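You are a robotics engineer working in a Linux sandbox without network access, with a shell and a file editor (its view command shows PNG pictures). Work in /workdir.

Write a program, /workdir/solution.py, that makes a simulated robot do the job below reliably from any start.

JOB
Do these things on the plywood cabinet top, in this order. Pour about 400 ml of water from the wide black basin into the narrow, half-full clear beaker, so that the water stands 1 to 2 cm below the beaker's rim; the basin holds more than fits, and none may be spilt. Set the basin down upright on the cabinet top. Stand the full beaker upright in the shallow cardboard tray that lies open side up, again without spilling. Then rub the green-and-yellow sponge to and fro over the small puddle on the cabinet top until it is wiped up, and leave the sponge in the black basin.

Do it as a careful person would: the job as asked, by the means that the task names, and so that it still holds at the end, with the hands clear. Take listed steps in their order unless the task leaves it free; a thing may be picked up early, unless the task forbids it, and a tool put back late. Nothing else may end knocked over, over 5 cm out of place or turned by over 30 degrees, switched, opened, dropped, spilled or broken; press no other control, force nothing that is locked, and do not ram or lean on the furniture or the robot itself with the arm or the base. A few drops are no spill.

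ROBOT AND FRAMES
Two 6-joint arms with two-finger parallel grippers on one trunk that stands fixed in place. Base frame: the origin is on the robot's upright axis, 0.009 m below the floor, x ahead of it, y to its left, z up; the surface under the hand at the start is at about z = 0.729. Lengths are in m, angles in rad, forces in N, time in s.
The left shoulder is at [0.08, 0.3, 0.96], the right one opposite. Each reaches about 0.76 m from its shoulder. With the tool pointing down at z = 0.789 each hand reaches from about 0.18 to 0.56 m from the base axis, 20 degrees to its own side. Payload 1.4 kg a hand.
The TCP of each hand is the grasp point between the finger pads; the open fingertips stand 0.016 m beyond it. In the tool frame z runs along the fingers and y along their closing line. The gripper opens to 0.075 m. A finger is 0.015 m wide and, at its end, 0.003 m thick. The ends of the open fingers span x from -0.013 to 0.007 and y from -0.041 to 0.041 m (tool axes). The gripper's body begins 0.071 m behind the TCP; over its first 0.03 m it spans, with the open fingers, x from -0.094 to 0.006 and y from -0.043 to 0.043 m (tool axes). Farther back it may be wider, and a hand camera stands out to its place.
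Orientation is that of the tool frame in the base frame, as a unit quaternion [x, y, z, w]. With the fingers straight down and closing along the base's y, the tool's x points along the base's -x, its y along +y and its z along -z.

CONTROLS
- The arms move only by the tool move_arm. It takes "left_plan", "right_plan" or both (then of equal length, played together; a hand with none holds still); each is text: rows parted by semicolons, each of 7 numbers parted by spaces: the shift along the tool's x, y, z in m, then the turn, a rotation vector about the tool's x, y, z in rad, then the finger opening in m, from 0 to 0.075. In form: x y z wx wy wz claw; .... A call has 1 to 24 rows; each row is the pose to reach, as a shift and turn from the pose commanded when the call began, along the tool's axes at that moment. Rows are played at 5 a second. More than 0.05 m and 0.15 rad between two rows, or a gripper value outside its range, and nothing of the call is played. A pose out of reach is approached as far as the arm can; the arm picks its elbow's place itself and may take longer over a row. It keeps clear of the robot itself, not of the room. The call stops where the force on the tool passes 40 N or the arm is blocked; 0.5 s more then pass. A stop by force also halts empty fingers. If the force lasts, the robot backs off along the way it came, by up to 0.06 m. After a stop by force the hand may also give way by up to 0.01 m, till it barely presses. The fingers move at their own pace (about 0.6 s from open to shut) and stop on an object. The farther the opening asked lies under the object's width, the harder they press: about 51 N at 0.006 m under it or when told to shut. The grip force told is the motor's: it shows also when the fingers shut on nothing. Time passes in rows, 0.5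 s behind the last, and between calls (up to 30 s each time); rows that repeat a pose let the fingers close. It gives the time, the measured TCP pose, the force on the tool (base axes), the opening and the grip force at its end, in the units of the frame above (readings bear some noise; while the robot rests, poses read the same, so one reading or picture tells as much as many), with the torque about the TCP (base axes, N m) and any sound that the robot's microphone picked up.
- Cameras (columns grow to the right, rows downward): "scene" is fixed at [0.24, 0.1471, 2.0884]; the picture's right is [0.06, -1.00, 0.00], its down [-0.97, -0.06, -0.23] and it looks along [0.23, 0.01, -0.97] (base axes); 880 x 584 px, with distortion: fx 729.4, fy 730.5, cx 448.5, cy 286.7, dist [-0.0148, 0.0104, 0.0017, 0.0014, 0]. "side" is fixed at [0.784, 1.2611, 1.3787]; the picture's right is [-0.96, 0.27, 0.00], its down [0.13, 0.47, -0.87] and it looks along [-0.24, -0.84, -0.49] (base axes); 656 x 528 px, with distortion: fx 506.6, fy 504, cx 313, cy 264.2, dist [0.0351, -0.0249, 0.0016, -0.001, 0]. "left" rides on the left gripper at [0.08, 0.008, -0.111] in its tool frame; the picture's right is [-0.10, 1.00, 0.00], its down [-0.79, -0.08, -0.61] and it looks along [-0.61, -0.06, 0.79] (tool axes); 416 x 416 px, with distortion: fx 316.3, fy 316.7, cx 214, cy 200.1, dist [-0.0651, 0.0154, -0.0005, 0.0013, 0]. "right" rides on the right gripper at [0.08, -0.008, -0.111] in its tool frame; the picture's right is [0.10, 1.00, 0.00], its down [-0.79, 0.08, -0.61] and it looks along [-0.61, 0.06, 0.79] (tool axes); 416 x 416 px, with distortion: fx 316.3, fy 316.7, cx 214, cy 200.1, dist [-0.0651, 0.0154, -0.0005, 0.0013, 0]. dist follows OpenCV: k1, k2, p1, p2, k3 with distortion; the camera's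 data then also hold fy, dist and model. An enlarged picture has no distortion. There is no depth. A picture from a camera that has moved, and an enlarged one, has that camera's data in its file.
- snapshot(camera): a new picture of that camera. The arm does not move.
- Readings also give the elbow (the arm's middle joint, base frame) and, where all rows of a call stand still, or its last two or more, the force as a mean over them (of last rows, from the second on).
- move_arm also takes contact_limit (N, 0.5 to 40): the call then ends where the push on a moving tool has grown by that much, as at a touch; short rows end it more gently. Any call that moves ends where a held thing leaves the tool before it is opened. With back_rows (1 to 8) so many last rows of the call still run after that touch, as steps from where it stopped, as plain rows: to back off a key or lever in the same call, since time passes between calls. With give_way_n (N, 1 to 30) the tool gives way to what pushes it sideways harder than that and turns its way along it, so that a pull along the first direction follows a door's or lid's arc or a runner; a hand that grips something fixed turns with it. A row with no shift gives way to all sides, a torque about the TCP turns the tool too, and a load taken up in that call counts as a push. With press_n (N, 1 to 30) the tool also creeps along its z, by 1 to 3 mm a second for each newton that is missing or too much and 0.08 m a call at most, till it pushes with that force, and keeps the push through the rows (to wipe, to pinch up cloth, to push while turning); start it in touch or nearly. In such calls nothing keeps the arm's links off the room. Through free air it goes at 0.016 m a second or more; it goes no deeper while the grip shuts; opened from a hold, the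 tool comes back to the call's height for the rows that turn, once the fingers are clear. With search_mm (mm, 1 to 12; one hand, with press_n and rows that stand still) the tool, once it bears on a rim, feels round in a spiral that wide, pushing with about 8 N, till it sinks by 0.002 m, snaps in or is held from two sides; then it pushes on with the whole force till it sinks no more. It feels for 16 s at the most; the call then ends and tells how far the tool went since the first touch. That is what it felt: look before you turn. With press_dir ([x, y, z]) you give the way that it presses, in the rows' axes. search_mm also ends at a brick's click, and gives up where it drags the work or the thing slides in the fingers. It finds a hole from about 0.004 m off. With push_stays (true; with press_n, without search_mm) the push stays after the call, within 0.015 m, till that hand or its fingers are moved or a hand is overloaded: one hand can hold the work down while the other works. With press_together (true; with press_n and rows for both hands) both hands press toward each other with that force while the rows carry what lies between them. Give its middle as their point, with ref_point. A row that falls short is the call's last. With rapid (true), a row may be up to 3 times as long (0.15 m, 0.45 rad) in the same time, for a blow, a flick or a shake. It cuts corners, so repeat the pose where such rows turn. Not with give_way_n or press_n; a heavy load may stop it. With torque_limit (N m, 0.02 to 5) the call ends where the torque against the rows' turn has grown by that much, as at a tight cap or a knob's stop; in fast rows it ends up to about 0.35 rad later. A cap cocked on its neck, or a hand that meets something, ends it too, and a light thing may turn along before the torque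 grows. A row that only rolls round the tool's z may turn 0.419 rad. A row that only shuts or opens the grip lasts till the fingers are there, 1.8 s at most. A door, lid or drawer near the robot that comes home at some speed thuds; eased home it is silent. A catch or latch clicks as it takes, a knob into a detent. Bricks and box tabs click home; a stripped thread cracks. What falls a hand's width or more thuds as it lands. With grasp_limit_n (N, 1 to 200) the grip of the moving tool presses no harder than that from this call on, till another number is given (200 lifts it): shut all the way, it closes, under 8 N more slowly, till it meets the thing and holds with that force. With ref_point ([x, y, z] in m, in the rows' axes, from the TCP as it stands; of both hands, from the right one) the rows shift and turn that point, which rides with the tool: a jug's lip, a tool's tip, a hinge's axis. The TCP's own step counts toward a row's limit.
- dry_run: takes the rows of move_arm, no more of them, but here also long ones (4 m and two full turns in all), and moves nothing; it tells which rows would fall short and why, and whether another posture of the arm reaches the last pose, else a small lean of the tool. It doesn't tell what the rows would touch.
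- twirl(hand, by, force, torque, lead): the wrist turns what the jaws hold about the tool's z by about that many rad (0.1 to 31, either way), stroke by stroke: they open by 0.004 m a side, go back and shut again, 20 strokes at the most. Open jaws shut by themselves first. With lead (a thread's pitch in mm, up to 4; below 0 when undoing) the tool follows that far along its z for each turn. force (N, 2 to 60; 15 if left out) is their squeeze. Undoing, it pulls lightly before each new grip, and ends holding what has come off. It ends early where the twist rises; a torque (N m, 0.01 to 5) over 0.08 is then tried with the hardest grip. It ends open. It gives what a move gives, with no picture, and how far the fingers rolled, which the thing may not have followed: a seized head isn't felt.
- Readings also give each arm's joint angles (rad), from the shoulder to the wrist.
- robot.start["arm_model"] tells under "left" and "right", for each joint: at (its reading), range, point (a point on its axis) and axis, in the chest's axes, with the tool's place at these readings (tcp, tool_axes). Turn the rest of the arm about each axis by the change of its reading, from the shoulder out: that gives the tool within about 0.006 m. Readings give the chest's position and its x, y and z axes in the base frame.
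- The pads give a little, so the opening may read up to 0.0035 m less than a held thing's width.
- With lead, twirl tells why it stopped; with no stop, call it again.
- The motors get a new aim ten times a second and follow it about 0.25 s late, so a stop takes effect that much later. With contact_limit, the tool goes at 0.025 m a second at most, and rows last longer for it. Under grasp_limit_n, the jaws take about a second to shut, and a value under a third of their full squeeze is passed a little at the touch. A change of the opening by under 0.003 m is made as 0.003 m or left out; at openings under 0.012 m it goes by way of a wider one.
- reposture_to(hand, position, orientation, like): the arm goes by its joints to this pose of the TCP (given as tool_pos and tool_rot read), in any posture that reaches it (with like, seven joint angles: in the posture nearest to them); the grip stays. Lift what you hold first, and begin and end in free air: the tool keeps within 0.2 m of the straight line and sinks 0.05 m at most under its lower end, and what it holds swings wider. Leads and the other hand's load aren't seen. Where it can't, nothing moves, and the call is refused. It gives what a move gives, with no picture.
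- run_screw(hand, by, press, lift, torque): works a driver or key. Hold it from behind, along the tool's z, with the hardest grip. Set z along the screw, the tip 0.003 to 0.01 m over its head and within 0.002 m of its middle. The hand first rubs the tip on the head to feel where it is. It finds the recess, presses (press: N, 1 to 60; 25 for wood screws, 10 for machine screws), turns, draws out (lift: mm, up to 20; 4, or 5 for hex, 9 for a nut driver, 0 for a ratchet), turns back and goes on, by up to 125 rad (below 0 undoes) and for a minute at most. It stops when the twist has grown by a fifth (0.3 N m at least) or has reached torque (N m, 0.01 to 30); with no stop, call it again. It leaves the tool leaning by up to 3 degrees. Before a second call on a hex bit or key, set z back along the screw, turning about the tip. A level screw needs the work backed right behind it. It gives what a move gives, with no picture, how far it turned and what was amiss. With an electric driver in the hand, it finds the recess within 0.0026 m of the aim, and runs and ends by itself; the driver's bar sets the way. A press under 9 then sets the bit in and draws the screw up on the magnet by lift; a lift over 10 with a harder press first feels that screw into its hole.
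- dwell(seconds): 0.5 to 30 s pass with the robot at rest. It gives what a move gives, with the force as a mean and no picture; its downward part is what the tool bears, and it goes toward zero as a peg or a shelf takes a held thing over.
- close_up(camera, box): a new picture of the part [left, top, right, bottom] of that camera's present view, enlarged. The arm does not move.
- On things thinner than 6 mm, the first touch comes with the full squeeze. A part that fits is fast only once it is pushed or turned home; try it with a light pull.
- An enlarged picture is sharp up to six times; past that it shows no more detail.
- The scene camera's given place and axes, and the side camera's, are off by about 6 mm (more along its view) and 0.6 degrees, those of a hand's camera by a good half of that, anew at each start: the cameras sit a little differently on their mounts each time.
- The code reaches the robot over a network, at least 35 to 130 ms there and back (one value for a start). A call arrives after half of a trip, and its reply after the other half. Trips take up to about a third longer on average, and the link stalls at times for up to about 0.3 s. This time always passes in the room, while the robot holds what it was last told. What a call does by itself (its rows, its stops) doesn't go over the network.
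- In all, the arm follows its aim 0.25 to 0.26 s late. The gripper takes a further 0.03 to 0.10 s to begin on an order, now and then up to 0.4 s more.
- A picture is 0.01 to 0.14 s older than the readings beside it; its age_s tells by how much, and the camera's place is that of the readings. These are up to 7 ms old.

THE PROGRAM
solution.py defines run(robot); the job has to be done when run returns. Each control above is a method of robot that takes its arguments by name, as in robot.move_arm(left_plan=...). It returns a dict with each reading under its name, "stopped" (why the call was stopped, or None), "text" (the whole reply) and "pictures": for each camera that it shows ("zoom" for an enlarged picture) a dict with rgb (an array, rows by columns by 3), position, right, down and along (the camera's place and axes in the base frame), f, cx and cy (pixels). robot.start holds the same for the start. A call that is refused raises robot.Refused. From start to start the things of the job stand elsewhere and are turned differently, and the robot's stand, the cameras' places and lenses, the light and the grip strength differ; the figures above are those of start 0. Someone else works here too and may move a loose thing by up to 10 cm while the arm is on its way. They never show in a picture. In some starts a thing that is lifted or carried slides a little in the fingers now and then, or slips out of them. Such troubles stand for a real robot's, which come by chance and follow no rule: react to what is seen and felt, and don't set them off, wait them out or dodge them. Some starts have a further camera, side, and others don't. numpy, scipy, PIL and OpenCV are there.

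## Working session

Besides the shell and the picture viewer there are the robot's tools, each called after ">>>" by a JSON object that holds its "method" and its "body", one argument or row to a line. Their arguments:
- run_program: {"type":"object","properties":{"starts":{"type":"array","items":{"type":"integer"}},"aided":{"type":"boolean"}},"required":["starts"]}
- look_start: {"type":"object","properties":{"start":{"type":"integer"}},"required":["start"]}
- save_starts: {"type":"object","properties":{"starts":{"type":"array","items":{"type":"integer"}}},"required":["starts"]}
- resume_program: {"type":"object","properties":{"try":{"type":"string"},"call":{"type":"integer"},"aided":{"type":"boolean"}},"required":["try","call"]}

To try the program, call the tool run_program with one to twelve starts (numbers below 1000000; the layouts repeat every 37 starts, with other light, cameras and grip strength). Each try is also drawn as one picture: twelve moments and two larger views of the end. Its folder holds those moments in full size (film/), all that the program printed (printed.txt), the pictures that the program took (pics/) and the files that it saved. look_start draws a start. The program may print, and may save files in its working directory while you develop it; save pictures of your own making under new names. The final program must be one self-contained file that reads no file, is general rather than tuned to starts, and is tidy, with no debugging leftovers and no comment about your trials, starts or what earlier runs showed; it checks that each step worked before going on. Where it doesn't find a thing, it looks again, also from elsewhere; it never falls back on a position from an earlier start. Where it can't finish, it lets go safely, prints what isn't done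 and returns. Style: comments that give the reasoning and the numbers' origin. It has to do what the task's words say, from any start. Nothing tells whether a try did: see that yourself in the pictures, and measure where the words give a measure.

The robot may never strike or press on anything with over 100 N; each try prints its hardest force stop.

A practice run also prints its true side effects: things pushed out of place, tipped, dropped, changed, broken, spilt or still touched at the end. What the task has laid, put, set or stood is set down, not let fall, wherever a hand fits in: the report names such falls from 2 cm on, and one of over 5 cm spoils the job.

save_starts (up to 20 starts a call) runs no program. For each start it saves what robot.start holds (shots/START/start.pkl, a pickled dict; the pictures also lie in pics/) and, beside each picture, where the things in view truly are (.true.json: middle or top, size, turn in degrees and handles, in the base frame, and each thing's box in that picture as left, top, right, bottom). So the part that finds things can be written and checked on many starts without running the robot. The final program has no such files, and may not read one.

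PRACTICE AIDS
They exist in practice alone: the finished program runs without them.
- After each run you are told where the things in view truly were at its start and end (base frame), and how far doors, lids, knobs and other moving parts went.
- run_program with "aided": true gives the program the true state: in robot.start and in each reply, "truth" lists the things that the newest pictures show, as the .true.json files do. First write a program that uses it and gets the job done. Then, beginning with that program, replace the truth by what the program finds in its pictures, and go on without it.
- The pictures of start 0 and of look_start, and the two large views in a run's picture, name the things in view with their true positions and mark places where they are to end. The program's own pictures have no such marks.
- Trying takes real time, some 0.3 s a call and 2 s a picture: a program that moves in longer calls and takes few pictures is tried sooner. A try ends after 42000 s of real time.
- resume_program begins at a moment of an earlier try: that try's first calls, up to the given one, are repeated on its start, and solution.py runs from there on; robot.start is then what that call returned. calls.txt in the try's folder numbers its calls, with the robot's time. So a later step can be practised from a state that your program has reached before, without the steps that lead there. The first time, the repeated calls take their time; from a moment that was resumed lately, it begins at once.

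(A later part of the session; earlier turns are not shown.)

>>> {"method": "run_program", "body": {
  "starts": [101,142,183,224,265,306,347,388,429,470]
}}

```text
start 101: the program ran to its end; ended at 263 s after 187 calls; force stops 0; side effects: none; picture: runs/027_start101/film.png
truly, at the start (base frame, m): black plastic basin middle [0.661, 0.201, 0.78], turned -73.0 degrees; milky plastic beaker middle [0.509, -0.006, 0.797], turned -153.0 degrees; plywood cabinet top top [0.692, 0.288, 0.727], turned -84.0 degrees; hollow top [0.659, -0.22, 0.731], turned -83.0 degrees; sponge middle [0.398, 0.207, 0.743]; near left corner tab middle [0.323, 0.291, 0.737], turned to 0.0 degrees (shut 92.0, open 0.0); near left corner tab middle [0.325, 0.289, 0.732], turned to -0.0 degrees (shut 92.0, open 0.0); left side wall middle [0.488, 0.316, 0.737], turned to -8.5 degrees (shut 90.0, open 0.0); left side wall middle [0.489, 0.316, 0.732], turned to -0.0 degrees (shut 90.0, open 0.0); left side wall middle [0.488, 0.312, 0.73], turned to -0.0 degrees (shut 90.0, open 0.0); near right corner tab middle [0.512, -0.342, 0.747], turned to 89.2 degrees (shut 92.0, open 0.0); near end wall middle [0.502, -0.24, 0.747], turned to 89.2 degrees (shut 90.0, open 0.0); near end wall middle [0.3, 0.415, 0.737], turned to -8.5 degrees (shut 90.0, open 0.0); near end wall middle [0.3, 0.412, 0.732], turned to 0.0 degrees (shut 90.0, open 0.0); near end wall middle [0.301, 0.413, 0.73], turned to 0.0 degrees (shut 90.0, open 0.0); flat tray blank middle [0.467, 0.442, 0.734], turned 99.0 degrees
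truly, at the end (base frame, m): black plastic basin middle [0.662, 0.204, 0.78], turned -72.0 degrees; milky plastic beaker middle [0.622, -0.223, 0.801], turned 171.0 degrees; plywood cabinet top top [0.692, 0.288, 0.727], turned -84.0 degrees; sponge middle [0.66, 0.2, 0.747]; near right corner tab middle [0.282, 0.539, 0.737], turned to 0.0 degrees (shut 92.0, open 0.0); near right corner tab middle [0.281, 0.537, 0.732], turned to -0.0 degrees (shut 92.0, open 0.0); near left corner tab middle [0.267, 0.623, 0.747], turned to 0.0 degrees (shut 92.0, open 0.0); near right corner tab middle [0.281, 0.541, 0.728], turned to 0.0 degrees (shut 92.0, open 0.0); near left corner tab middle [0.258, 0.63, 0.741], turned to -0.0 degrees (shut 92.0, open 0.0); near end wall middle [0.3, 0.415, 0.737], turned to -8.5 degrees (shut 90.0, open 0.0); near end wall middle [0.3, 0.412, 0.732], turned to 0.0 degrees (shut 90.0, open 0.0); near end wall middle [0.301, 0.413, 0.73], turned to 0.0 degrees (shut 90.0, open 0.0); near end wall middle [0.297, 0.416, 0.728], turned to 0.0 degrees (shut 90.0, open 0.0); right side wall middle [0.446, 0.568, 0.737], turned to -8.5 degrees (shut 90.0, open 0.0); near end wall middle [0.25, 0.747, 0.743], turned to -0.0 degrees (shut 90.0, open 0.0); near end wall middle [0.253, 0.752, 0.747], turned to -6.2 degrees (shut 90.0, open 0.0)
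truly, parts that move: near left corner tab turns from 92 (shut) to 0 (open) degrees: 0 at the start, 0 to 0 on the way, 0 at the end; near left corner tab turns from 92 (shut) to 0 (open) degrees: -0 at the start, -0 to -0 on the way, -0 at the end; left side wall turns from 90 (shut) to 0 (open) degrees: -8.5 at the start, -8.5 to -8.5 on the way, -8.5 at the end; left side wall turns from 90 (shut) to 0 (open) degrees: -0 at the start, -0 to -0 on the way, -0 at the end; left side wall turns from 90 (shut) to 0 (open) degrees: -0 at the start, -0 to -0 on the way, -0 at the end; near right corner tab turns from 92 (shut) to 0 (open) degrees: 89.2 at the start, 89.2 to 89.2 on the way, 89.2 at the end; near end wall turns from 90 (shut) to 0 (open) degrees: 89.2 at the start, 89.2 to 89.2 on the way, 89.2 at the end; near end wall turns from 90 (shut) to 0 (open) degrees: -8.5 at the start, -8.5 to -8.5 on the way, -8.5 at the end
All steps are done.

start 142: the program ran to its end; ended at 261 s after 187 calls; force stops 0; side effects: none; picture: runs/027_start142/film.png
truly, at the start (base frame, m): black plastic basin middle [0.622, 0.135, 0.772], turned 163.0 degrees; milky plastic beaker middle [0.46, -0.035, 0.789], turned -93.0 degrees; plywood cabinet top top [0.672, 0.215, 0.719], turned -93.0 degrees; hollow top [0.42, -0.301, 0.722], turned -99.0 degrees; sponge middle [0.428, 0.168, 0.735]; upturned empty lid middle [0.42, -0.301, 0.721], turned -99.0 degrees; left side wall middle [0.475, 0.274, 0.73], turned to -8.5 degrees (shut 90.0, open 0.0); left side wall middle [0.476, 0.273, 0.724], turned to -0.0 degrees (shut 90.0, open 0.0); near left corner tab middle [0.308, 0.274, 0.729], turned to 0.0 degrees (shut 92.0, open 0.0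); left side wall middle [0.474, 0.27, 0.722], turned to -0.0 degrees (shut 90.0, open 0.0); left side wall middle [0.471, 0.273, 0.72], turned to -0.0 degrees (shut 90.0, open 0.0); right side wall middle [0.402, -0.416, 0.738], turned to 82.4 degrees (shut 90.0, open 0.0); near left corner tab middle [0.309, 0.272, 0.724], turned to -0.0 degrees (shut 92.0, open 0.0); left side wall middle [0.437, -0.186, 0.739], turned to 82.4 degrees (shut 90.0, open 0.0); near left corner tab middle [0.304, 0.276, 0.72], turned to 0.0 degrees (shut 92.0, open 0.0); near end wall middle [0.263, -0.276, 0.737], turned to 89.2 degrees (shut 90.0, open 0.0)
truly, at the end (base frame, m): black plastic basin middle [0.626, 0.134, 0.772], turned 163.0 degrees; milky plastic beaker middle [0.501, -0.277, 0.793], turned -125.0 degrees; plywood cabinet top top [0.672, 0.215, 0.719], turned -93.0 degrees; hollow top [0.42, -0.301, 0.723], turned -99.0 degrees; sponge middle [0.632, 0.129, 0.739]; near right corner tab middle [0.306, 0.526, 0.729], turned to 0.0 degrees (shut 92.0, open 0.0); near right corner tab middle [0.304, 0.524, 0.724], turned to -0.0 degrees (shut 92.0, open 0.0); near left corner tab middle [0.304, 0.611, 0.739], turned to 0.0 degrees (shut 92.0, open 0.0); near right corner tab middle [0.305, 0.528, 0.72], turned to 0.0 degrees (shut 92.0, open 0.0); near left corner tab middle [0.295, 0.62, 0.733], turned to -0.0 degrees (shut 92.0, open 0.0); near right corner tab middle [0.245, -0.378, 0.739], turned to 89.2 degrees (shut 92.0, open 0.0); near end wall middle [0.304, 0.4, 0.73], turned to -8.5 degrees (shut 90.0, open 0.0); near end wall middle [0.304, 0.398, 0.724], turned to 0.0 degrees (shut 90.0, open 0.0); near end wall middle [0.304, 0.398, 0.722], turned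 to 0.0 degrees (shut 90.0, open 0.0); near end wall middle [0.302, 0.402, 0.72], turned to 0.0 degrees (shut 90.0, open 0.0); right side wall middle [0.402, -0.416, 0.739], turned to 82.4 degrees (shut 90.0, open 0.0)
truly, parts that move: left side wall turns from 90 (shut) to 0 (open) degrees: -8.5 at the start, -8.5 to -8.5 on the way, -8.5 at the end; left side wall turns from 90 (shut) to 0 (open) degrees: -0 at the start, -0 to -0 on the way, -0 at the end; near left corner tab turns from 92 (shut) to 0 (open) degrees: 0 at the start, 0 to 0 on the way, 0 at the end; left side wall turns from 90 (shut) to 0 (open) degrees: -0 at the start, -0 to -0 on the way, -0 at the end; left side wall turns from 90 (shut) to 0 (open) degrees: -0 at the start, -0 to -0 on the way, -0 at the end; right side wall turns from 90 (shut) to 0 (open) degrees: 82.4 at the start, 82.4 to 89.5 on the way, 82.4 at the end; near left corner tab turns from 92 (shut) to 0 (open) degrees: -0 at the start, -0 to -0 on the way, -0 at the end; left side wall turns from 90 (shut) to 0 (open) degrees: 82.4 at the start, 82.4 to 82.4 on the way, 82.4 at the end
All steps are done.

start 183: the program ran to its end; ended at 276 s after 196 calls; force stops 0; side effects: none; picture: runs/027_start183/film.png
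truly, at the start (base frame, m): black plastic basin middle [0.668, 0.216, 0.774], turned -87.0 degrees; milky plastic beaker middle [0.537, 0.032, 0.791], turned 177.0 degrees; plywood cabinet top top [0.716, 0.325, 0.721], turned -86.0 degrees; hollow top [0.741, -0.193, 0.725], turned -89.0 degrees; sponge middle [0.447, 0.277, 0.737]; near left corner tab middle [0.348, 0.34, 0.731], turned to 0.0 degrees (shut 92.0, open 0.0); near left corner tab middle [0.349, 0.337, 0.726], turned to -0.0 degrees (shut 92.0, open 0.0); near left corner tab middle [0.348, 0.337, 0.724], turned to -0.0 degrees (shut 92.0, open 0.0); left side wall middle [0.513, 0.36, 0.731], turned to -8.5 degrees (shut 90.0, open 0.0); left side wall middle [0.514, 0.359, 0.726], turned to -0.0 degrees (shut 90.0, open 0.0); left side wall middle [0.513, 0.356, 0.724], turned to -0.0 degrees (shut 90.0, open 0.0); left side wall middle [0.51, 0.359, 0.722], turned to -0.0 degrees (shut 90.0, open 0.0); near right corner tab middle [0.582, -0.299, 0.741], turned to 89.2 degrees (shut 92.0, open 0.0); near end wall middle [0.329, 0.464, 0.731], turned to -8.5 degrees (shut 90.0, open 0.0); near end wall middle [0.328, 0.462, 0.726], turned to 0.0 degrees (shut 90.0, open 0.0); near end wall middle [0.329, 0.462, 0.724], turned to 0.0 degrees (shut 90.0, open 0.0)
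truly, at the end (base frame, m): black plastic basin middle [0.661, 0.219, 0.774], turned -97.0 degrees; milky plastic beaker middle [0.707, -0.207, 0.795], turned 136.0 degrees; plywood cabinet top top [0.716, 0.325, 0.721], turned -86.0 degrees; hollow top [0.74, -0.193, 0.725], turned -89.0 degrees; sponge middle [0.662, 0.222, 0.741]; near end wall middle [0.329, 0.464, 0.731], turned to -8.5 degrees (shut 90.0, open 0.0); near right corner tab middle [0.315, 0.589, 0.731], turned to 0.0 degrees (shut 92.0, open 0.0); near end wall middle [0.328, 0.462, 0.726], turned to 0.0 degrees (shut 90.0, open 0.0); near end wall middle [0.329, 0.462, 0.724], turned to 0.0 degrees (shut 90.0, open 0.0); near left corner tab middle [0.302, 0.674, 0.741], turned to 0.0 degrees (shut 92.0, open 0.0); near left corner tab middle [0.302, 0.669, 0.737], turned to -0.0 degrees (shut 92.0, open 0.0); near left corner tab middle [0.348, 0.34, 0.731], turned to 0.0 degrees (shut 92.0, open 0.0); near left corner tab middle [0.349, 0.337, 0.726], turned to -0.0 degrees (shut 92.0, open 0.0); near left corner tab middle [0.348, 0.337, 0.724], turned to -0.0 degrees (shut 92.0, open 0.0); flat tray blank middle [0.496, 0.486, 0.728], turned 98.0 degrees; right side wall middle [0.48, 0.613, 0.731], turned to -8.5 degrees (shut 90.0, open 0.0)
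truly, parts that move: near left corner tab turns from 92 (shut) to 0 (open) degrees: 0 at the start, 0 to 0 on the way, 0 at the end; near left corner tab turns from 92 (shut) to 0 (open) degrees: -0 at the start, -0 to -0 on the way, -0 at the end; near left corner tab turns from 92 (shut) to 0 (open) degrees: -0 at the start, -0 to -0 on the way, -0 at the end; left side wall turns from 90 (shut) to 0 (open) degrees: -8.5 at the start, -8.5 to -8.5 on the way, -8.5 at the end; left side wall turns from 90 (shut) to 0 (open) degrees: -0 at the start, -0 to -0 on the way, -0 at the end; left side wall turns from 90 (shut) to 0 (open) degrees: -0 at the start, -0 to -0 on the way, -0 at the end; left side wall turns from 90 (shut) to 0 (open) degrees: -0 at the start, -0 to -0 on the way, -0 at the end; near right corner tab turns from 92 (shut) to 0 (open) degrees: 89.2 at the start, 0 to 89.2 on the way, 0 at the end
All steps are done.

start 224: the program ran to its end; ended at 264 s after 196 calls; force stops 0; side effects: none; picture: runs/027_start224/film.png
truly, at the start (base frame, m): black plastic basin middle [0.656, 0.172, 0.767], turned 69.0 degrees; milky plastic beaker middle [0.516, -0.026, 0.784], turned 4.0 degrees; plywood cabinet top top [0.728, 0.239, 0.714], turned -89.0 degrees; hollow top [0.578, -0.294, 0.718], turned -93.0 degrees; sponge middle [0.47, 0.202, 0.73]; near end wall middle [0.42, -0.287, 0.734], turned to 89.2 degrees (shut 90.0, open 0.0); near left corner tab middle [0.361, 0.277, 0.724], turned to 0.0 degrees (shut 92.0, open 0.0); near left corner tab middle [0.362, 0.275, 0.719], turned to -0.0 degrees (shut 92.0, open 0.0); near left corner tab middle [0.36, 0.275, 0.717], turned to -0.0 degrees (shut 92.0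, open 0.0); near left corner tab middle [0.357, 0.278, 0.715], turned to 0.0 degrees (shut 92.0, open 0.0); near right corner tab middle [0.412, -0.39, 0.732], turned to 89.2 degrees (shut 92.0, open 0.0); near left corner tab middle [0.422, -0.184, 0.736], turned to 89.2 degrees (shut 92.0, open 0.0); near end wall middle [0.349, 0.402, 0.724], turned to -8.5 degrees (shut 90.0, open 0.0); near end wall middle [0.349, 0.4, 0.719], turned to 0.0 degrees (shut 90.0, open 0.0); near end wall middle [0.35, 0.4, 0.717], turned to 0.0 degrees (shut 90.0, open 0.0); near end wall middle [0.347, 0.404, 0.715], turned to 0.0 degrees (shut 90.0, open 0.0)
truly, at the end (base frame, m): black plastic basin middle [0.653, 0.171, 0.767], turned 70.0 degrees; milky plastic beaker middle [0.617, -0.293, 0.788], turned -40.0 degrees; plywood cabinet top top [0.728, 0.239, 0.714], turned -89.0 degrees; hollow top [0.578, -0.294, 0.718], turned -93.0 degrees; sponge middle [0.658, 0.169, 0.734]; near right corner tab middle [0.344, 0.528, 0.724], turned to 0.0 degrees (shut 92.0, open 0.0); near right corner tab middle [0.342, 0.526, 0.719], turned to -0.0 degrees (shut 92.0, open 0.0); near left corner tab middle [0.336, 0.613, 0.734], turned to 0.0 degrees (shut 92.0, open 0.0); near left corner tab middle [0.336, 0.608, 0.73], turned to -0.0 degrees (shut 92.0, open 0.0); near right corner tab middle [0.343, 0.53, 0.715], turned to 0.0 degrees (shut 92.0, open 0.0); near left corner tab middle [0.327, 0.621, 0.728], turned to -0.0 degrees (shut 92.0, open 0.0); near left corner tab middle [0.326, 0.618, 0.724], turned to 0.0 degrees (shut 92.0, open 0.0); near left corner tab middle [0.326, 0.616, 0.719], turned to 0.0 degrees (shut 92.0, open 0.0); near left corner tab middle [0.324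, 0.617, 0.717], turned to 0.0 degrees (shut 92.0, open 0.0); near end wall middle [0.349, 0.402, 0.724], turned to -8.5 degrees (shut 90.0, open 0.0); near end wall middle [0.349, 0.4, 0.719], turned to 0.0 degrees (shut 90.0, open 0.0)
truly, parts that move: near end wall turns from 90 (shut) to 0 (open) degrees: 89.2 at the start, 89.2 to 89.2 on the way, 89.2 at the end; near left corner tab turns from 92 (shut) to 0 (open) degrees: 0 at the start, 0 to 0 on the way, 0 at the end; near left corner tab turns from 92 (shut) to 0 (open) degrees: -0 at the start, -0 to -0 on the way, -0 at the end; near left corner tab turns from 92 (shut) to 0 (open) degrees: -0 at the start, -0 to -0 on the way, -0 at the end; near left corner tab turns from 92 (shut) to 0 (open) degrees: 0 at the start, 0 to 0 on the way, 0 at the end; near right corner tab turns from 92 (shut) to 0 (open) degrees: 89.2 at the start, 0 to 89.2 on the way, 0 at the end; near left corner tab turns from 92 (shut) to 0 (open) degrees: 89.2 at the start, 89.2 to 89.2 on the way, 89.2 at the end; near end wall turns from 90 (shut) to 0 (open) degrees: -8.5 at the start, -8.5 to -8.5 on the way, -8.5 at the end
All steps are done.

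start 265: the program ran to its end; ended at 273 s after 199 calls; force stops 0; side effects: none; picture: runs/027_start265/film.png
truly, at the start (base frame, m): black plastic basin middle [0.578, 0.175, 0.775], turned 96.0 degrees; milky plastic beaker middle [0.529, -0.05, 0.792], turned 43.0 degrees; plywood cabinet top top [0.703, 0.228, 0.722], turned -87.0 degrees; hollow top [0.558, -0.3, 0.726], turned -103.0 degrees; sponge middle [0.417, 0.175, 0.738]; near end wall middle [0.403, -0.265, 0.741], turned to 89.2 degrees (shut 90.0, open 0.0); near right corner tab middle [0.378, -0.365, 0.74], turned to 89.2 degrees (shut 92.0, open 0.0); near left corner tab middle [0.335, 0.252, 0.732], turned to 0.0 degrees (shut 92.0, open 0.0); near left corner tab middle [0.336, 0.249, 0.727], turned to -0.0 degrees (shut 92.0, open 0.0); near left corner tab middle [0.335, 0.249, 0.725], turned to -0.0 degrees (shut 92.0, open 0.0); near left corner tab middle [0.331, 0.253, 0.723], turned to 0.0 degrees (shut 92.0, open 0.0); left side wall middle [0.501, 0.268, 0.732], turned to -8.5 degrees (shut 90.0, open 0.0); near end wall middle [0.319, 0.377, 0.732], turned to -8.5 degrees (shut 90.0, open 0.0); left side wall middle [0.502, 0.267, 0.727], turned to -0.0 degrees (shut 90.0, open 0.0); near end wall middle [0.318, 0.374, 0.727], turned to 0.0 degrees (shut 90.0, open 0.0); left side wall middle [0.497, 0.267, 0.723], turned to -0.0 degrees (shut 90.0, open 0.0)
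truly, at the end (base frame, m): black plastic basin middle [0.581, 0.169, 0.775], turned 96.0 degrees; milky plastic beaker middle [0.565, -0.287, 0.796], turned 18.0 degrees; plywood cabinet top top [0.703, 0.228, 0.722], turned -87.0 degrees; hollow top [0.558, -0.3, 0.726], turned -103.0 degrees; sponge middle [0.579, 0.163, 0.742]; near left corner tab middle [0.297, 0.587, 0.742], turned to 0.0 degrees (shut 92.0, open 0.0); near right corner tab middle [0.308, 0.502, 0.732], turned to 0.0 degrees (shut 92.0, open 0.0); near left corner tab middle [0.297, 0.582, 0.738], turned to -0.0 degrees (shut 92.0, open 0.0); near left corner tab middle [0.288, 0.594, 0.736], turned to -0.0 degrees (shut 92.0, open 0.0); near right corner tab middle [0.307, 0.5, 0.727], turned to -0.0 degrees (shut 92.0, open 0.0); near left corner tab middle [0.287, 0.589, 0.727], turned to 0.0 degrees (shut 92.0, open 0.0); near end wall middle [0.319, 0.377, 0.732], turned to -8.5 degrees (shut 90.0, open 0.0); near end wall middle [0.318, 0.374, 0.727], turned to 0.0 degrees (shut 90.0, open 0.0); near end wall middle [0.316, 0.378, 0.723], turned to 0.0 degrees (shut 90.0, open 0.0); near right corner tab middle [0.378, -0.365, 0.74], turned to 89.2 degrees (shut 92.0, open 0.0); near end wall middle [0.287, 0.711, 0.738], turned to -0.0 degrees (shut 90.0, open 0.0)
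truly, parts that move: near end wall turns from 90 (shut) to 0 (open) degrees: 89.2 at the start, 89.2 to 89.2 on the way, 89.2 at the end; near right corner tab turns from 92 (shut) to 0 (open) degrees: 89.2 at the start, 0 to 89.2 on the way, 0 at the end; near left corner tab turns from 92 (shut) to 0 (open) degrees: 0 at the start, 0 to 0 on the way, 0 at the end; near left corner tab turns from 92 (shut) to 0 (open) degrees: -0 at the start, -0 to -0 on the way, -0 at the end; near left corner tab turns from 92 (shut) to 0 (open) degrees: -0 at the start, -0 to -0 on the way, -0 at the end; near left corner tab turns from 92 (shut) to 0 (open) degrees: 0 at the start, 0 to 0 on the way, 0 at the end; left side wall turns from 90 (shut) to 0 (open) degrees: -8.5 at the start, -8.5 to -8.5 on the way, -8.5 at the end; near end wall turns from 90 (shut) to 0 (open) degrees: -8.5 at the start, -8.5 to -8.5 on the way, -8.5 at the end
All steps are done.

start 306: the program ran to its end; ended at 271 s after 196 calls; force stops 0; side effects: none; picture: runs/027_start306/film.png
truly, at the start (base frame, m): black plastic basin middle [0.659, 0.172, 0.781], turned 102.0 degrees; milky plastic beaker middle [0.528, -0.025, 0.797], turned -54.0 degrees; plywood cabinet top top [0.74, 0.238, 0.727], turned -91.0 degrees; hollow top [0.54, -0.3, 0.731], turned 66.0 degrees; sponge middle [0.478, 0.19, 0.743]; far left corner tab middle [0.351, -0.328, 0.746], turned to 89.2 degrees (shut 92.0, open 0.0); near left corner tab middle [0.374, 0.284, 0.737], turned to 0.0 degrees (shut 92.0, open 0.0); far end wall middle [0.395, -0.235, 0.747], turned to 89.2 degrees (shut 90.0, open 0.0); near left corner tab middle [0.375, 0.282, 0.733], turned to -0.0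 degrees (shut 92.0, open 0.0); near left corner tab middle [0.373, 0.282, 0.73], turned to -0.0 degrees (shut 92.0, open 0.0); near left corner tab middle [0.37, 0.285, 0.728], turned to 0.0 degrees (shut 92.0, open 0.0); near end wall middle [0.365, 0.41, 0.738], turned to -8.5 degrees (shut 90.0, open 0.0); near end wall middle [0.365, 0.407, 0.733], turned to 0.0 degrees (shut 90.0, open 0.0); near end wall middle [0.366, 0.408, 0.73], turned to 0.0 degrees (shut 90.0, open 0.0); near end wall middle [0.363, 0.411, 0.728], turned to 0.0 degrees (shut 90.0, open 0.0); left side wall middle [0.492, -0.406, 0.746], turned to 82.4 degrees (shut 90.0, open 0.0)
truly, at the end (base frame, m): black plastic basin middle [0.662, 0.172, 0.781], turned 101.0 degrees; milky plastic beaker middle [0.599, -0.306, 0.801], turned -88.0 degrees; plywood cabinet top top [0.74, 0.238, 0.727], turned -91.0 degrees; hollow top [0.54, -0.3, 0.731], turned 66.0 degrees; sponge middle [0.668, 0.174, 0.747]; near right corner tab middle [0.363, 0.536, 0.737], turned to 0.0 degrees (shut 92.0, open 0.0); near right corner tab middle [0.361, 0.533, 0.733], turned to -0.0 degrees (shut 92.0, open 0.0); near left corner tab middle [0.357, 0.621, 0.747], turned to 0.0 degrees (shut 92.0, open 0.0); near right corner tab middle [0.362, 0.537, 0.728], turned to 0.0 degrees (shut 92.0, open 0.0); near left corner tab middle [0.357, 0.616, 0.744], turned to -0.0 degrees (shut 92.0, open 0.0); near left corner tab middle [0.349, 0.629, 0.741], turned to -0.0 degrees (shut 92.0, open 0.0); near left corner tab middle [0.347, 0.626, 0.737], turned to 0.0 degrees (shut 92.0, open 0.0); near end wall middle [0.365, 0.41, 0.738], turned to -8.5 degrees (shut 90.0, open 0.0); near end wall middle [0.365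, 0.407, 0.733], turned to 0.0 degrees (shut 90.0, open 0.0); near end wall middle [0.363, 0.411, 0.728], turned to 0.0 degrees (shut 90.0, open 0.0); near end wall middle [0.366, 0.408, 0.73], turned to 0.0 degrees (shut 90.0, open 0.0)
truly, parts that move: far left corner tab turns from 92 (shut) to 0 (open) degrees: 89.2 at the start, 89.2 to 89.2 on the way, 89.2 at the end; near left corner tab turns from 92 (shut) to 0 (open) degrees: 0 at the start, 0 to 0 on the way, 0 at the end; far end wall turns from 90 (shut) to 0 (open) degrees: 89.2 at the start, -46 to 89.2 on the way, -46 at the end; near left corner tab turns from 92 (shut) to 0 (open) degrees: -0 at the start, -0 to -0 on the way, -0 at the end; near left corner tab turns from 92 (shut) to 0 (open) degrees: -0 at the start, -0 to -0 on the way, -0 at the end; near left corner tab turns from 92 (shut) to 0 (open) degrees: 0 at the start, 0 to 0 on the way, 0 at the end; near end wall turns from 90 (shut) to 0 (open) degrees: -8.5 at the start, -8.5 to -8.5 on the way, -8.5 at the end; near end wall turns from 90 (shut) to 0 (open) degrees: 0 at the start, 0 to 0 on the way, 0 at the end
All steps are done.

start 347: the program ran to its end; ended at 268 s after 199 calls; force stops 0; side effects: none; picture: runs/027_start347/film.png
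truly, at the start (base frame, m): black plastic basin middle [0.631, 0.134, 0.776], turned -6.0 degrees; milky plastic beaker middle [0.449, -0.056, 0.793], turned 139.0 degrees; plywood cabinet top top [0.666, 0.207, 0.723], turned -89.0 degrees; hollow top [0.507, -0.342, 0.726], turned -128.0 degrees; sponge middle [0.416, 0.15, 0.739]; near end wall middle [0.383, -0.244, 0.745], turned to 89.2 degrees (shut 90.0, open 0.0); near right corner tab middle [0.317, -0.323, 0.743], turned to 89.2 degrees (shut 92.0, open 0.0); left side wall middle [0.465, 0.254, 0.734], turned to -8.5 degrees (shut 90.0, open 0.0); left side wall middle [0.466, 0.254, 0.728], turned to -0.0 degrees (shut 90.0, open 0.0); left side wall middle [0.465, 0.25, 0.726], turned to -0.0 degrees (shut 90.0, open 0.0); flat tray blank middle [0.457, 0.382, 0.731], turned 94.0 degrees; near left corner tab middle [0.299, 0.245, 0.733], turned to 0.0 degrees (shut 92.0, open 0.0); upturned empty lid middle [0.507, -0.342, 0.725], turned -128.0 degrees; right side wall middle [0.434, -0.433, 0.741], turned to 82.4 degrees (shut 90.0, open 0.0); near end wall middle [0.288, 0.37, 0.734], turned to -8.5 degrees (shut 90.0, open 0.0); near left corner tab middle [0.445, -0.162, 0.746], turned to 89.2 degrees (shut 92.0, open 0.0)
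truly, at the end (base frame, m): black plastic basin middle [0.63, 0.133, 0.776], turned -8.0 degrees; milky plastic beaker middle [0.472, -0.293, 0.797], turned 109.0 degrees; plywood cabinet top top [0.666, 0.207, 0.723], turned -89.0 degrees; sponge middle [0.63, 0.135, 0.743]; near left corner tab middle [0.275, 0.581, 0.743], turned to 0.0 degrees (shut 92.0, open 0.0); near right corner tab middle [0.282, 0.496, 0.733], turned to 0.0 degrees (shut 92.0, open 0.0); near left corner tab middle [0.274, 0.576, 0.739], turned to -0.0 degrees (shut 92.0, open 0.0); near right corner tab middle [0.281, 0.494, 0.728], turned to -0.0 degrees (shut 92.0, open 0.0); near left corner tab middle [0.266, 0.589, 0.737], turned to -0.0 degrees (shut 92.0, open 0.0); near right corner tab middle [0.281, 0.498, 0.724], turned to 0.0 degrees (shut 92.0, open 0.0); near end wall middle [0.288, 0.37, 0.734], turned to -8.5 degrees (shut 90.0, open 0.0); near end wall middle [0.287, 0.368, 0.728], turned to 0.0 degrees (shut 90.0, open 0.0); near end wall middle [0.285, 0.372, 0.724], turned to 0.0 degrees (shut 90.0, open 0.0); near end wall middle [0.269, 0.706, 0.739], turned to -0.0 degrees (shut 90.0, open 0.0); near end wall middle [0.273, 0.711, 0.744], turned to -6.2 degrees (shut 90.0, open 0.0); near right corner tab middle [0.316, -0.322, 0.741], turned to 89.2 degrees (shut 92.0, open 0.0)
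truly, parts that move: near end wall turns from 90 (shut) to 0 (open) degrees: 89.2 at the start, 89.2 to 89.2 on the way, 89.2 at the end; near right corner tab turns from 92 (shut) to 0 (open) degrees: 89.2 at the start, 0 to 89.2 on the way, 89.2 at the end; left side wall turns from 90 (shut) to 0 (open) degrees: -8.5 at the start, -8.5 to -8.5 on the way, -8.5 at the end; left side wall turns from 90 (shut) to 0 (open) degrees: -0 at the start, -0 to -0 on the way, -0 at the end; left side wall turns from 90 (shut) to 0 (open) degrees: -0 at the start, -0 to -0 on the way, -0 at the end; near left corner tab turns from 92 (shut) to 0 (open) degrees: 0 at the start, 0 to 0 on the way, 0 at the end; right side wall turns from 90 (shut) to 0 (open) degrees: 82.4 at the start, 82.4 to 89.5 on the way, 82.4 at the end; near end wall turns from 90 (shut) to 0 (open) degrees: -8.5 at the start, -8.5 to -8.5 on the way, -8.5 at the end
All steps are done.

start 388: the program ran to its end; ended at 264 s after 193 calls; force stops 0; side effects: none; picture: runs/027_start388/film.png
truly, at the start (base frame, m): black plastic basin middle [0.614, 0.141, 0.767], turned -179.0 degrees; milky plastic beaker middle [0.444, -0.039, 0.783], turned -31.0 degrees; plywood cabinet top top [0.645, 0.244, 0.713], turned -88.0 degrees; hollow top [0.462, -0.293, 0.717], turned -88.0 degrees; sponge middle [0.428, 0.189, 0.73]; left side wall middle [0.444, 0.289, 0.724], turned to -8.5 degrees (shut 90.0, open 0.0); left side wall middle [0.445, 0.288, 0.719], turned to -0.0 degrees (shut 90.0, open 0.0); near end wall middle [0.304, -0.299, 0.732], turned to 89.2 degrees (shut 90.0, open 0.0); left side wall middle [0.443, 0.285, 0.717], turned to -0.0 degrees (shut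 90.0, open 0.0); upturned empty lid middle [0.462, -0.293, 0.716], turned -88.0 degrees; right side wall middle [0.467, -0.409, 0.733], turned to 82.4 degrees (shut 90.0, open 0.0); near left corner tab middle [0.278, 0.276, 0.724], turned to 0.0 degrees (shut 92.0, open 0.0); near right corner tab middle [0.306, -0.402, 0.732], turned to 89.2 degrees (shut 92.0, open 0.0); flat tray blank middle [0.433, 0.416, 0.721], turned 95.0 degrees; left side wall middle [0.457, -0.177, 0.733], turned to 82.4 degrees (shut 90.0, open 0.0); near left corner tab middle [0.297, -0.197, 0.732], turned to 89.2 degrees (shut 92.0, open 0.0)
truly, at the end (base frame, m): black plastic basin middle [0.616, 0.141, 0.767], turned -179.0 degrees; milky plastic beaker middle [0.54, -0.261, 0.787], turned -63.0 degrees; plywood cabinet top top [0.645, 0.244, 0.713], turned -88.0 degrees; hollow top [0.462, -0.293, 0.717], turned -88.0 degrees; sponge middle [0.622, 0.138, 0.734]; near right corner tab middle [0.256, 0.527, 0.724], turned to 0.0 degrees (shut 92.0, open 0.0); near right corner tab middle [0.255, 0.525, 0.719], turned to -0.0 degrees (shut 92.0, open 0.0); near left corner tab middle [0.248, 0.612, 0.734], turned to 0.0 degrees (shut 92.0, open 0.0); near right corner tab middle [0.256, 0.529, 0.714], turned to 0.0 degrees (shut 92.0, open 0.0); near left corner tab middle [0.239, 0.62, 0.728], turned to -0.0 degrees (shut 92.0, open 0.0); near right corner tab middle [0.306, -0.402, 0.734], turned to 89.2 degrees (shut 92.0, open 0.0); near end wall middle [0.264, 0.402, 0.724], turned to -8.5 degrees (shut 90.0, open 0.0); near end wall middle [0.264, 0.399, 0.719], turned to 0.0 degrees (shut 90.0, open 0.0); near end wall middle [0.262, 0.403, 0.714], turned to 0.0 degrees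 (shut 90.0, open 0.0); right side wall middle [0.422, 0.543, 0.724], turned to -8.5 degrees (shut 90.0, open 0.0); right side wall middle [0.421, 0.543, 0.719], turned to -0.0 degrees (shut 90.0, open 0.0)
truly, parts that move: left side wall turns from 90 (shut) to 0 (open) degrees: -8.5 at the start, -8.5 to -8.5 on the way, -8.5 at the end; left side wall turns from 90 (shut) to 0 (open) degrees: -0 at the start, -0 to -0 on the way, -0 at the end; near end wall turns from 90 (shut) to 0 (open) degrees: 89.2 at the start, -8.5 to 89.5 on the way, 89.5 at the end; left side wall turns from 90 (shut) to 0 (open) degrees: -0 at the start, -0 to -0 on the way, -0 at the end; right side wall turns from 90 (shut) to 0 (open) degrees: 82.4 at the start, 82.4 to 89.5 on the way, 82.4 at the end; near left corner tab turns from 92 (shut) to 0 (open) degrees: 0 at the start, 0 to 0 on the way, 0 at the end; near right corner tab turns from 92 (shut) to 0 (open) degrees: 89.2 at the start, 89.2 to 89.2 on the way, 89.2 at the end; left side wall turns from 90 (shut) to 0 (open) degrees: 82.4 at the start, 82.4 to 82.4 on the way, 82.4 at the end
All steps are done.

start 429: the program ran to its end; ended at 409 s after 305 calls; force stops 0; side effects: spilled 17 ml or g; sponge was laid on the spill, not wiped over it; something was spilt; picture: runs/027_start429/film.png
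truly, at the start (base frame, m): black plastic basin middle [0.629, 0.21, 0.768], turned 110.0 degrees; milky plastic beaker middle [0.53, -0.003, 0.784], turned 115.0 degrees; plywood cabinet top top [0.704, 0.288, 0.714], turned -85.0 degrees; hollow top [0.693, -0.267, 0.718], turned 63.0 degrees; sponge middle [0.464, 0.237, 0.73]; near left corner tab middle [0.336, 0.299, 0.724], turned to 0.0 degrees (shut 92.0, open 0.0); near left corner tab middle [0.337, 0.297, 0.72], turned to -0.0 degrees (shut 92.0, open 0.0); near left corner tab middle [0.335, 0.297, 0.717], turned to -0.0 degrees (shut 92.0, open 0.0); near left corner tab middle [0.332, 0.3, 0.715], turned to 0.0 degrees (shut 92.0, open 0.0); far left corner tab middle [0.503, -0.285, 0.734], turned to 89.2 degrees (shut 92.0, open 0.0); left side wall middle [0.501, 0.321, 0.725], turned to -8.5 degrees (shut 90.0, open 0.0); left side wall middle [0.502, 0.32, 0.72], turned to -0.0 degrees (shut 90.0, open 0.0); left side wall middle [0.501, 0.317, 0.717], turned to -0.0 degrees (shut 90.0, open 0.0); left side wall middle [0.497, 0.32, 0.715], turned to -0.0 degrees (shut 90.0, open 0.0); near end wall middle [0.315, 0.424, 0.725], turned to -8.5 degrees (shut 90.0, open 0.0); near end wall middle [0.315, 0.421, 0.72], turned to 0.0 degrees (shut 90.0, open 0.0)
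truly, at the end (base frame, m): black plastic basin middle [0.645, 0.21, 0.768], turned 112.0 degrees; milky plastic beaker middle [0.667, -0.267, 0.788], turned 70.0 degrees; hollow top [0.692, -0.274, 0.717], turned 65.0 degrees; sponge middle [0.46, 0.236, 0.73]; near right corner tab middle [0.3, 0.549, 0.724], turned to 0.0 degrees (shut 92.0, open 0.0); near left corner tab middle [0.287, 0.633, 0.735], turned to 0.0 degrees (shut 92.0, open 0.0); near left corner tab middle [0.287, 0.628, 0.731], turned to -0.0 degrees (shut 92.0, open 0.0); near end wall middle [0.315, 0.424, 0.725], turned to -8.5 degrees (shut 90.0, open 0.0); near left corner tab middle [0.282, 0.631, 0.726], turned to -0.0 degrees (shut 92.0, open 0.0); near end wall middle [0.315, 0.421, 0.72], turned to 0.0 degrees (shut 90.0, open 0.0); near left corner tab middle [0.277, 0.635, 0.72], turned to 0.0 degrees (shut 92.0, open 0.0); right side wall middle [0.465, 0.574, 0.725], turned to -8.5 degrees (shut 90.0, open 0.0); near left corner tab middle [0.336, 0.299, 0.724], turned to 0.0 degrees (shut 92.0, open 0.0); left side wall middle [0.461, 0.644, 0.735], turned to -6.2 degrees (shut 90.0, open 0.0); near end wall middle [0.273, 0.757, 0.731], turned to -0.0 degrees (shut 90.0, open 0.0); near left corner tab middle [0.332, 0.3, 0.715], turned to 0.0 degrees (shut 92.0, open 0.0)
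truly, parts that move: near left corner tab turns from 92 (shut) to 0 (open) degrees: 0 at the start, 0 to 0 on the way, 0 at the end; near left corner tab turns from 92 (shut) to 0 (open) degrees: -0 at the start, -0 to -0 on the way, -0 at the end; near left corner tab turns from 92 (shut) to 0 (open) degrees: -0 at the start, -0 to -0 on the way, -0 at the end; near left corner tab turns from 92 (shut) to 0 (open) degrees: 0 at the start, 0 to 0 on the way, 0 at the end; far left corner tab turns from 92 (shut) to 0 (open) degrees: 89.2 at the start, -46 to 89.2 on the way, -46 at the end; left side wall turns from 90 (shut) to 0 (open) degrees: -8.5 at the start, -8.5 to -8.5 on the way, -8.5 at the end; left side wall turns from 90 (shut) to 0 (open) degrees: -0 at the start, -0 to -0 on the way, -0 at the end; left side wall turns from 90 (shut) to 0 (open) degrees: -0 at the start, -0 to -0 on the way, -0 at the end
Trouble in standing the beaker in the tray: the beaker has slipped out of the fingers.
Trouble in wiping up the puddle: there is no way to reach the puddle.
Trouble in wiping up the puddle: there is no way to reach the puddle.
Trouble in wiping up the puddle: there is no way to reach the puddle.
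Trouble in wiping up the puddle: there is no way to reach the puddle.
Trouble in wiping up the puddle: there is no way to reach the puddle.
Not done: wiping up the puddle, leaving the sponge in the basin.

start 470: the program did not end by itself; ended at 378 s after 269 calls; force stops 0; side effects: open lid tipped; beaker tipped; spilled 864 ml or g; sponge was laid on the spill, not wiped over it; something was spilt; picture: runs/027_start470/film.png
truly, at the start (base frame, m): black plastic basin middle [0.586, 0.193, 0.779], turned 85.0 degrees; milky plastic beaker middle [0.474, 0.007, 0.795], turned 11.0 degrees; plywood cabinet top top [0.671, 0.275, 0.725], turned -89.0 degrees; hollow top [0.395, -0.26, 0.728], turned -114.0 degrees; sponge middle [0.353, 0.231, 0.742]; right side wall middle [0.347, -0.366, 0.744], turned to 82.4 degrees (shut 90.0, open 0.0); upturned empty lid middle [0.395, -0.26, 0.727], turned -114.0 degrees; left side wall middle [0.47, 0.322, 0.736], turned to -8.5 degrees (shut 90.0, open 0.0); left side wall middle [0.471, 0.321, 0.731], turned to -0.0 degrees (shut 90.0, open 0.0); left side wall middle [0.47, 0.318, 0.729], turned to -0.0 degrees (shut 90.0, open 0.0); near left corner tab middle [0.304, 0.311, 0.736], turned to 0.0 degrees (shut 92.0, open 0.0); far end wall middle [0.539, -0.326, 0.746], turned to 89.2 degrees (shut 90.0, open 0.0); far right corner tab middle [0.499, -0.42, 0.745], turned to 89.2 degrees (shut 92.0, open 0.0); left side wall middle [0.443, -0.154, 0.745], turned to 82.4 degrees (shut 90.0, open 0.0); flat tray blank middle [0.461, 0.449, 0.733], turned 94.0 degrees; near end wall middle [0.292, 0.436, 0.736], turned to -8.5 degrees (shut 90.0, open 0.0)
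truly, at the end (base frame, m): black plastic basin middle [0.591, 0.19, 0.779], turned 87.0 degrees; milky plastic beaker middle [0.507, 0.082, 0.778], turned -136.0 degrees; plywood cabinet top top [0.671, 0.275, 0.725], turned -89.0 degrees; hollow top [0.256, -0.525, 0.268], turned -43.0 degrees; sponge middle [0.353, 0.231, 0.741]; near left corner tab middle [0.304, 0.311, 0.735], turned to 0.2 degrees (shut 92.0, open 0.0); wooden turn catch middle [0.282, 0.037, 0.646], turned to 0.0 degrees (shut 0.0, open 90.0); left side wall middle [0.47, 0.322, 0.735], turned to -6.5 degrees (shut 90.0, open 0.0); left side wall middle [0.47, 0.318, 0.729], turned to -0.0 degrees (shut 90.0, open 0.0); left side wall middle [0.471, 0.321, 0.731], turned to -0.0 degrees (shut 90.0, open 0.0); near end wall middle [0.292, 0.437, 0.735], turned to -6.6 degrees (shut 90.0, open 0.0); near end wall middle [0.292, 0.434, 0.731], turned to 0.1 degrees (shut 90.0, open 0.0); near end wall middle [0.289, 0.438, 0.726], turned to 0.9 degrees (shut 90.0, open 0.0)
truly, parts that move: right side wall turns from 90 (shut) to 0 (open) degrees: 82.4 at the start, -8.1 to 89.5 on the way, 89.2 at the end; left side wall turns from 90 (shut) to 0 (open) degrees: -8.5 at the start, -8.5 to -8.4 on the way, -8.4 at the end; left side wall turns from 90 (shut) to 0 (open) degrees: -0 at the start, -0 to -0 on the way, -0 at the end; left side wall turns from 90 (shut) to 0 (open) degrees: -0 at the start, -0 to -0 on the way, -0 at the end; near left corner tab turns from 92 (shut) to 0 (open) degrees: 0 at the start, 0 to 89.2 on the way, 0.2 at the end; far end wall turns from 90 (shut) to 0 (open) degrees: 89.2 at the start, 89.2 to 89.2 on the way, 89.2 at the end; far right corner tab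 turns from 92 (shut) to 0 (open) degrees: 89.2 at the start, 89.2 to 89.2 on the way, 89.2 at the end; left side wall turns from 90 (shut) to 0 (open) degrees: 82.4 at the start, 82.4 to 82.4 on the way, 82.4 at the end
Trouble in standing the beaker in the tray: the beaker has slipped out of the fingers.
Trouble in standing the beaker in the tray: there is no way to carry the beaker.
Trouble in standing the beaker in the tray: the beaker is not to be seen.
Trouble in standing the beaker in the tray: the beaker is not to be seen.
```

```bash
cd /workdir/runs; ls 027_start470; cat 027_start470/printed.txt | tail -20; awk 'NR>=112 && NR<=142' 027_start470/calls.txt | cut -c1-260; tail -5 027_start470/calls.txt | cut -c1-300; ls 027_start470/pics | wc -l
```

```text
calls.txt
film
film.png
pics
printed.txt
solution.py
Trouble in standing the beaker in the tray: the beaker has slipped out of the fingers.
Trouble in standing the beaker in the tray: there is no way to carry the beaker.
Trouble in standing the beaker in the tray: the beaker is not to be seen.
Trouble in standing the beaker in the tray: the beaker is not to be seen.
112 169.6 s move_arm
113 169.7 s close_up
114 172.4 s move_arm
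115 173.1 s move_arm
116 173.9 s move_arm
117 173.9 s close_up
118 175.6 s move_arm
119 176.6 s move_arm
120 177.8 s move_arm
121 179.9 s move_arm
122 181.7 s move_arm
123 182.8 s move_arm
124 183.5 s move_arm
125 184.5 s move_arm
126 185.2 s move_arm
127 187.6 s move_arm
128 191.2 s move_arm
129 191.3 s close_up
130 191.3 s close_up
131 191.4 s close_up
132 191.5 s close_up
133 191.8 s close_up
134 192.1 s close_up
135 192.7 s close_up
136 192.9 s close_up
137 192.9 s close_up
138 193.0 s close_up
139 196.4 s move_arm
140 196.5 s snapshot
141 198.9 s move_arm
142 199.0 s snapshot
265 372.9 s move_arm
266 372.9 s snapshot
267 375.7 s move_arm
268 375.8 s snapshot
269 377.6 s move_arm
248
```

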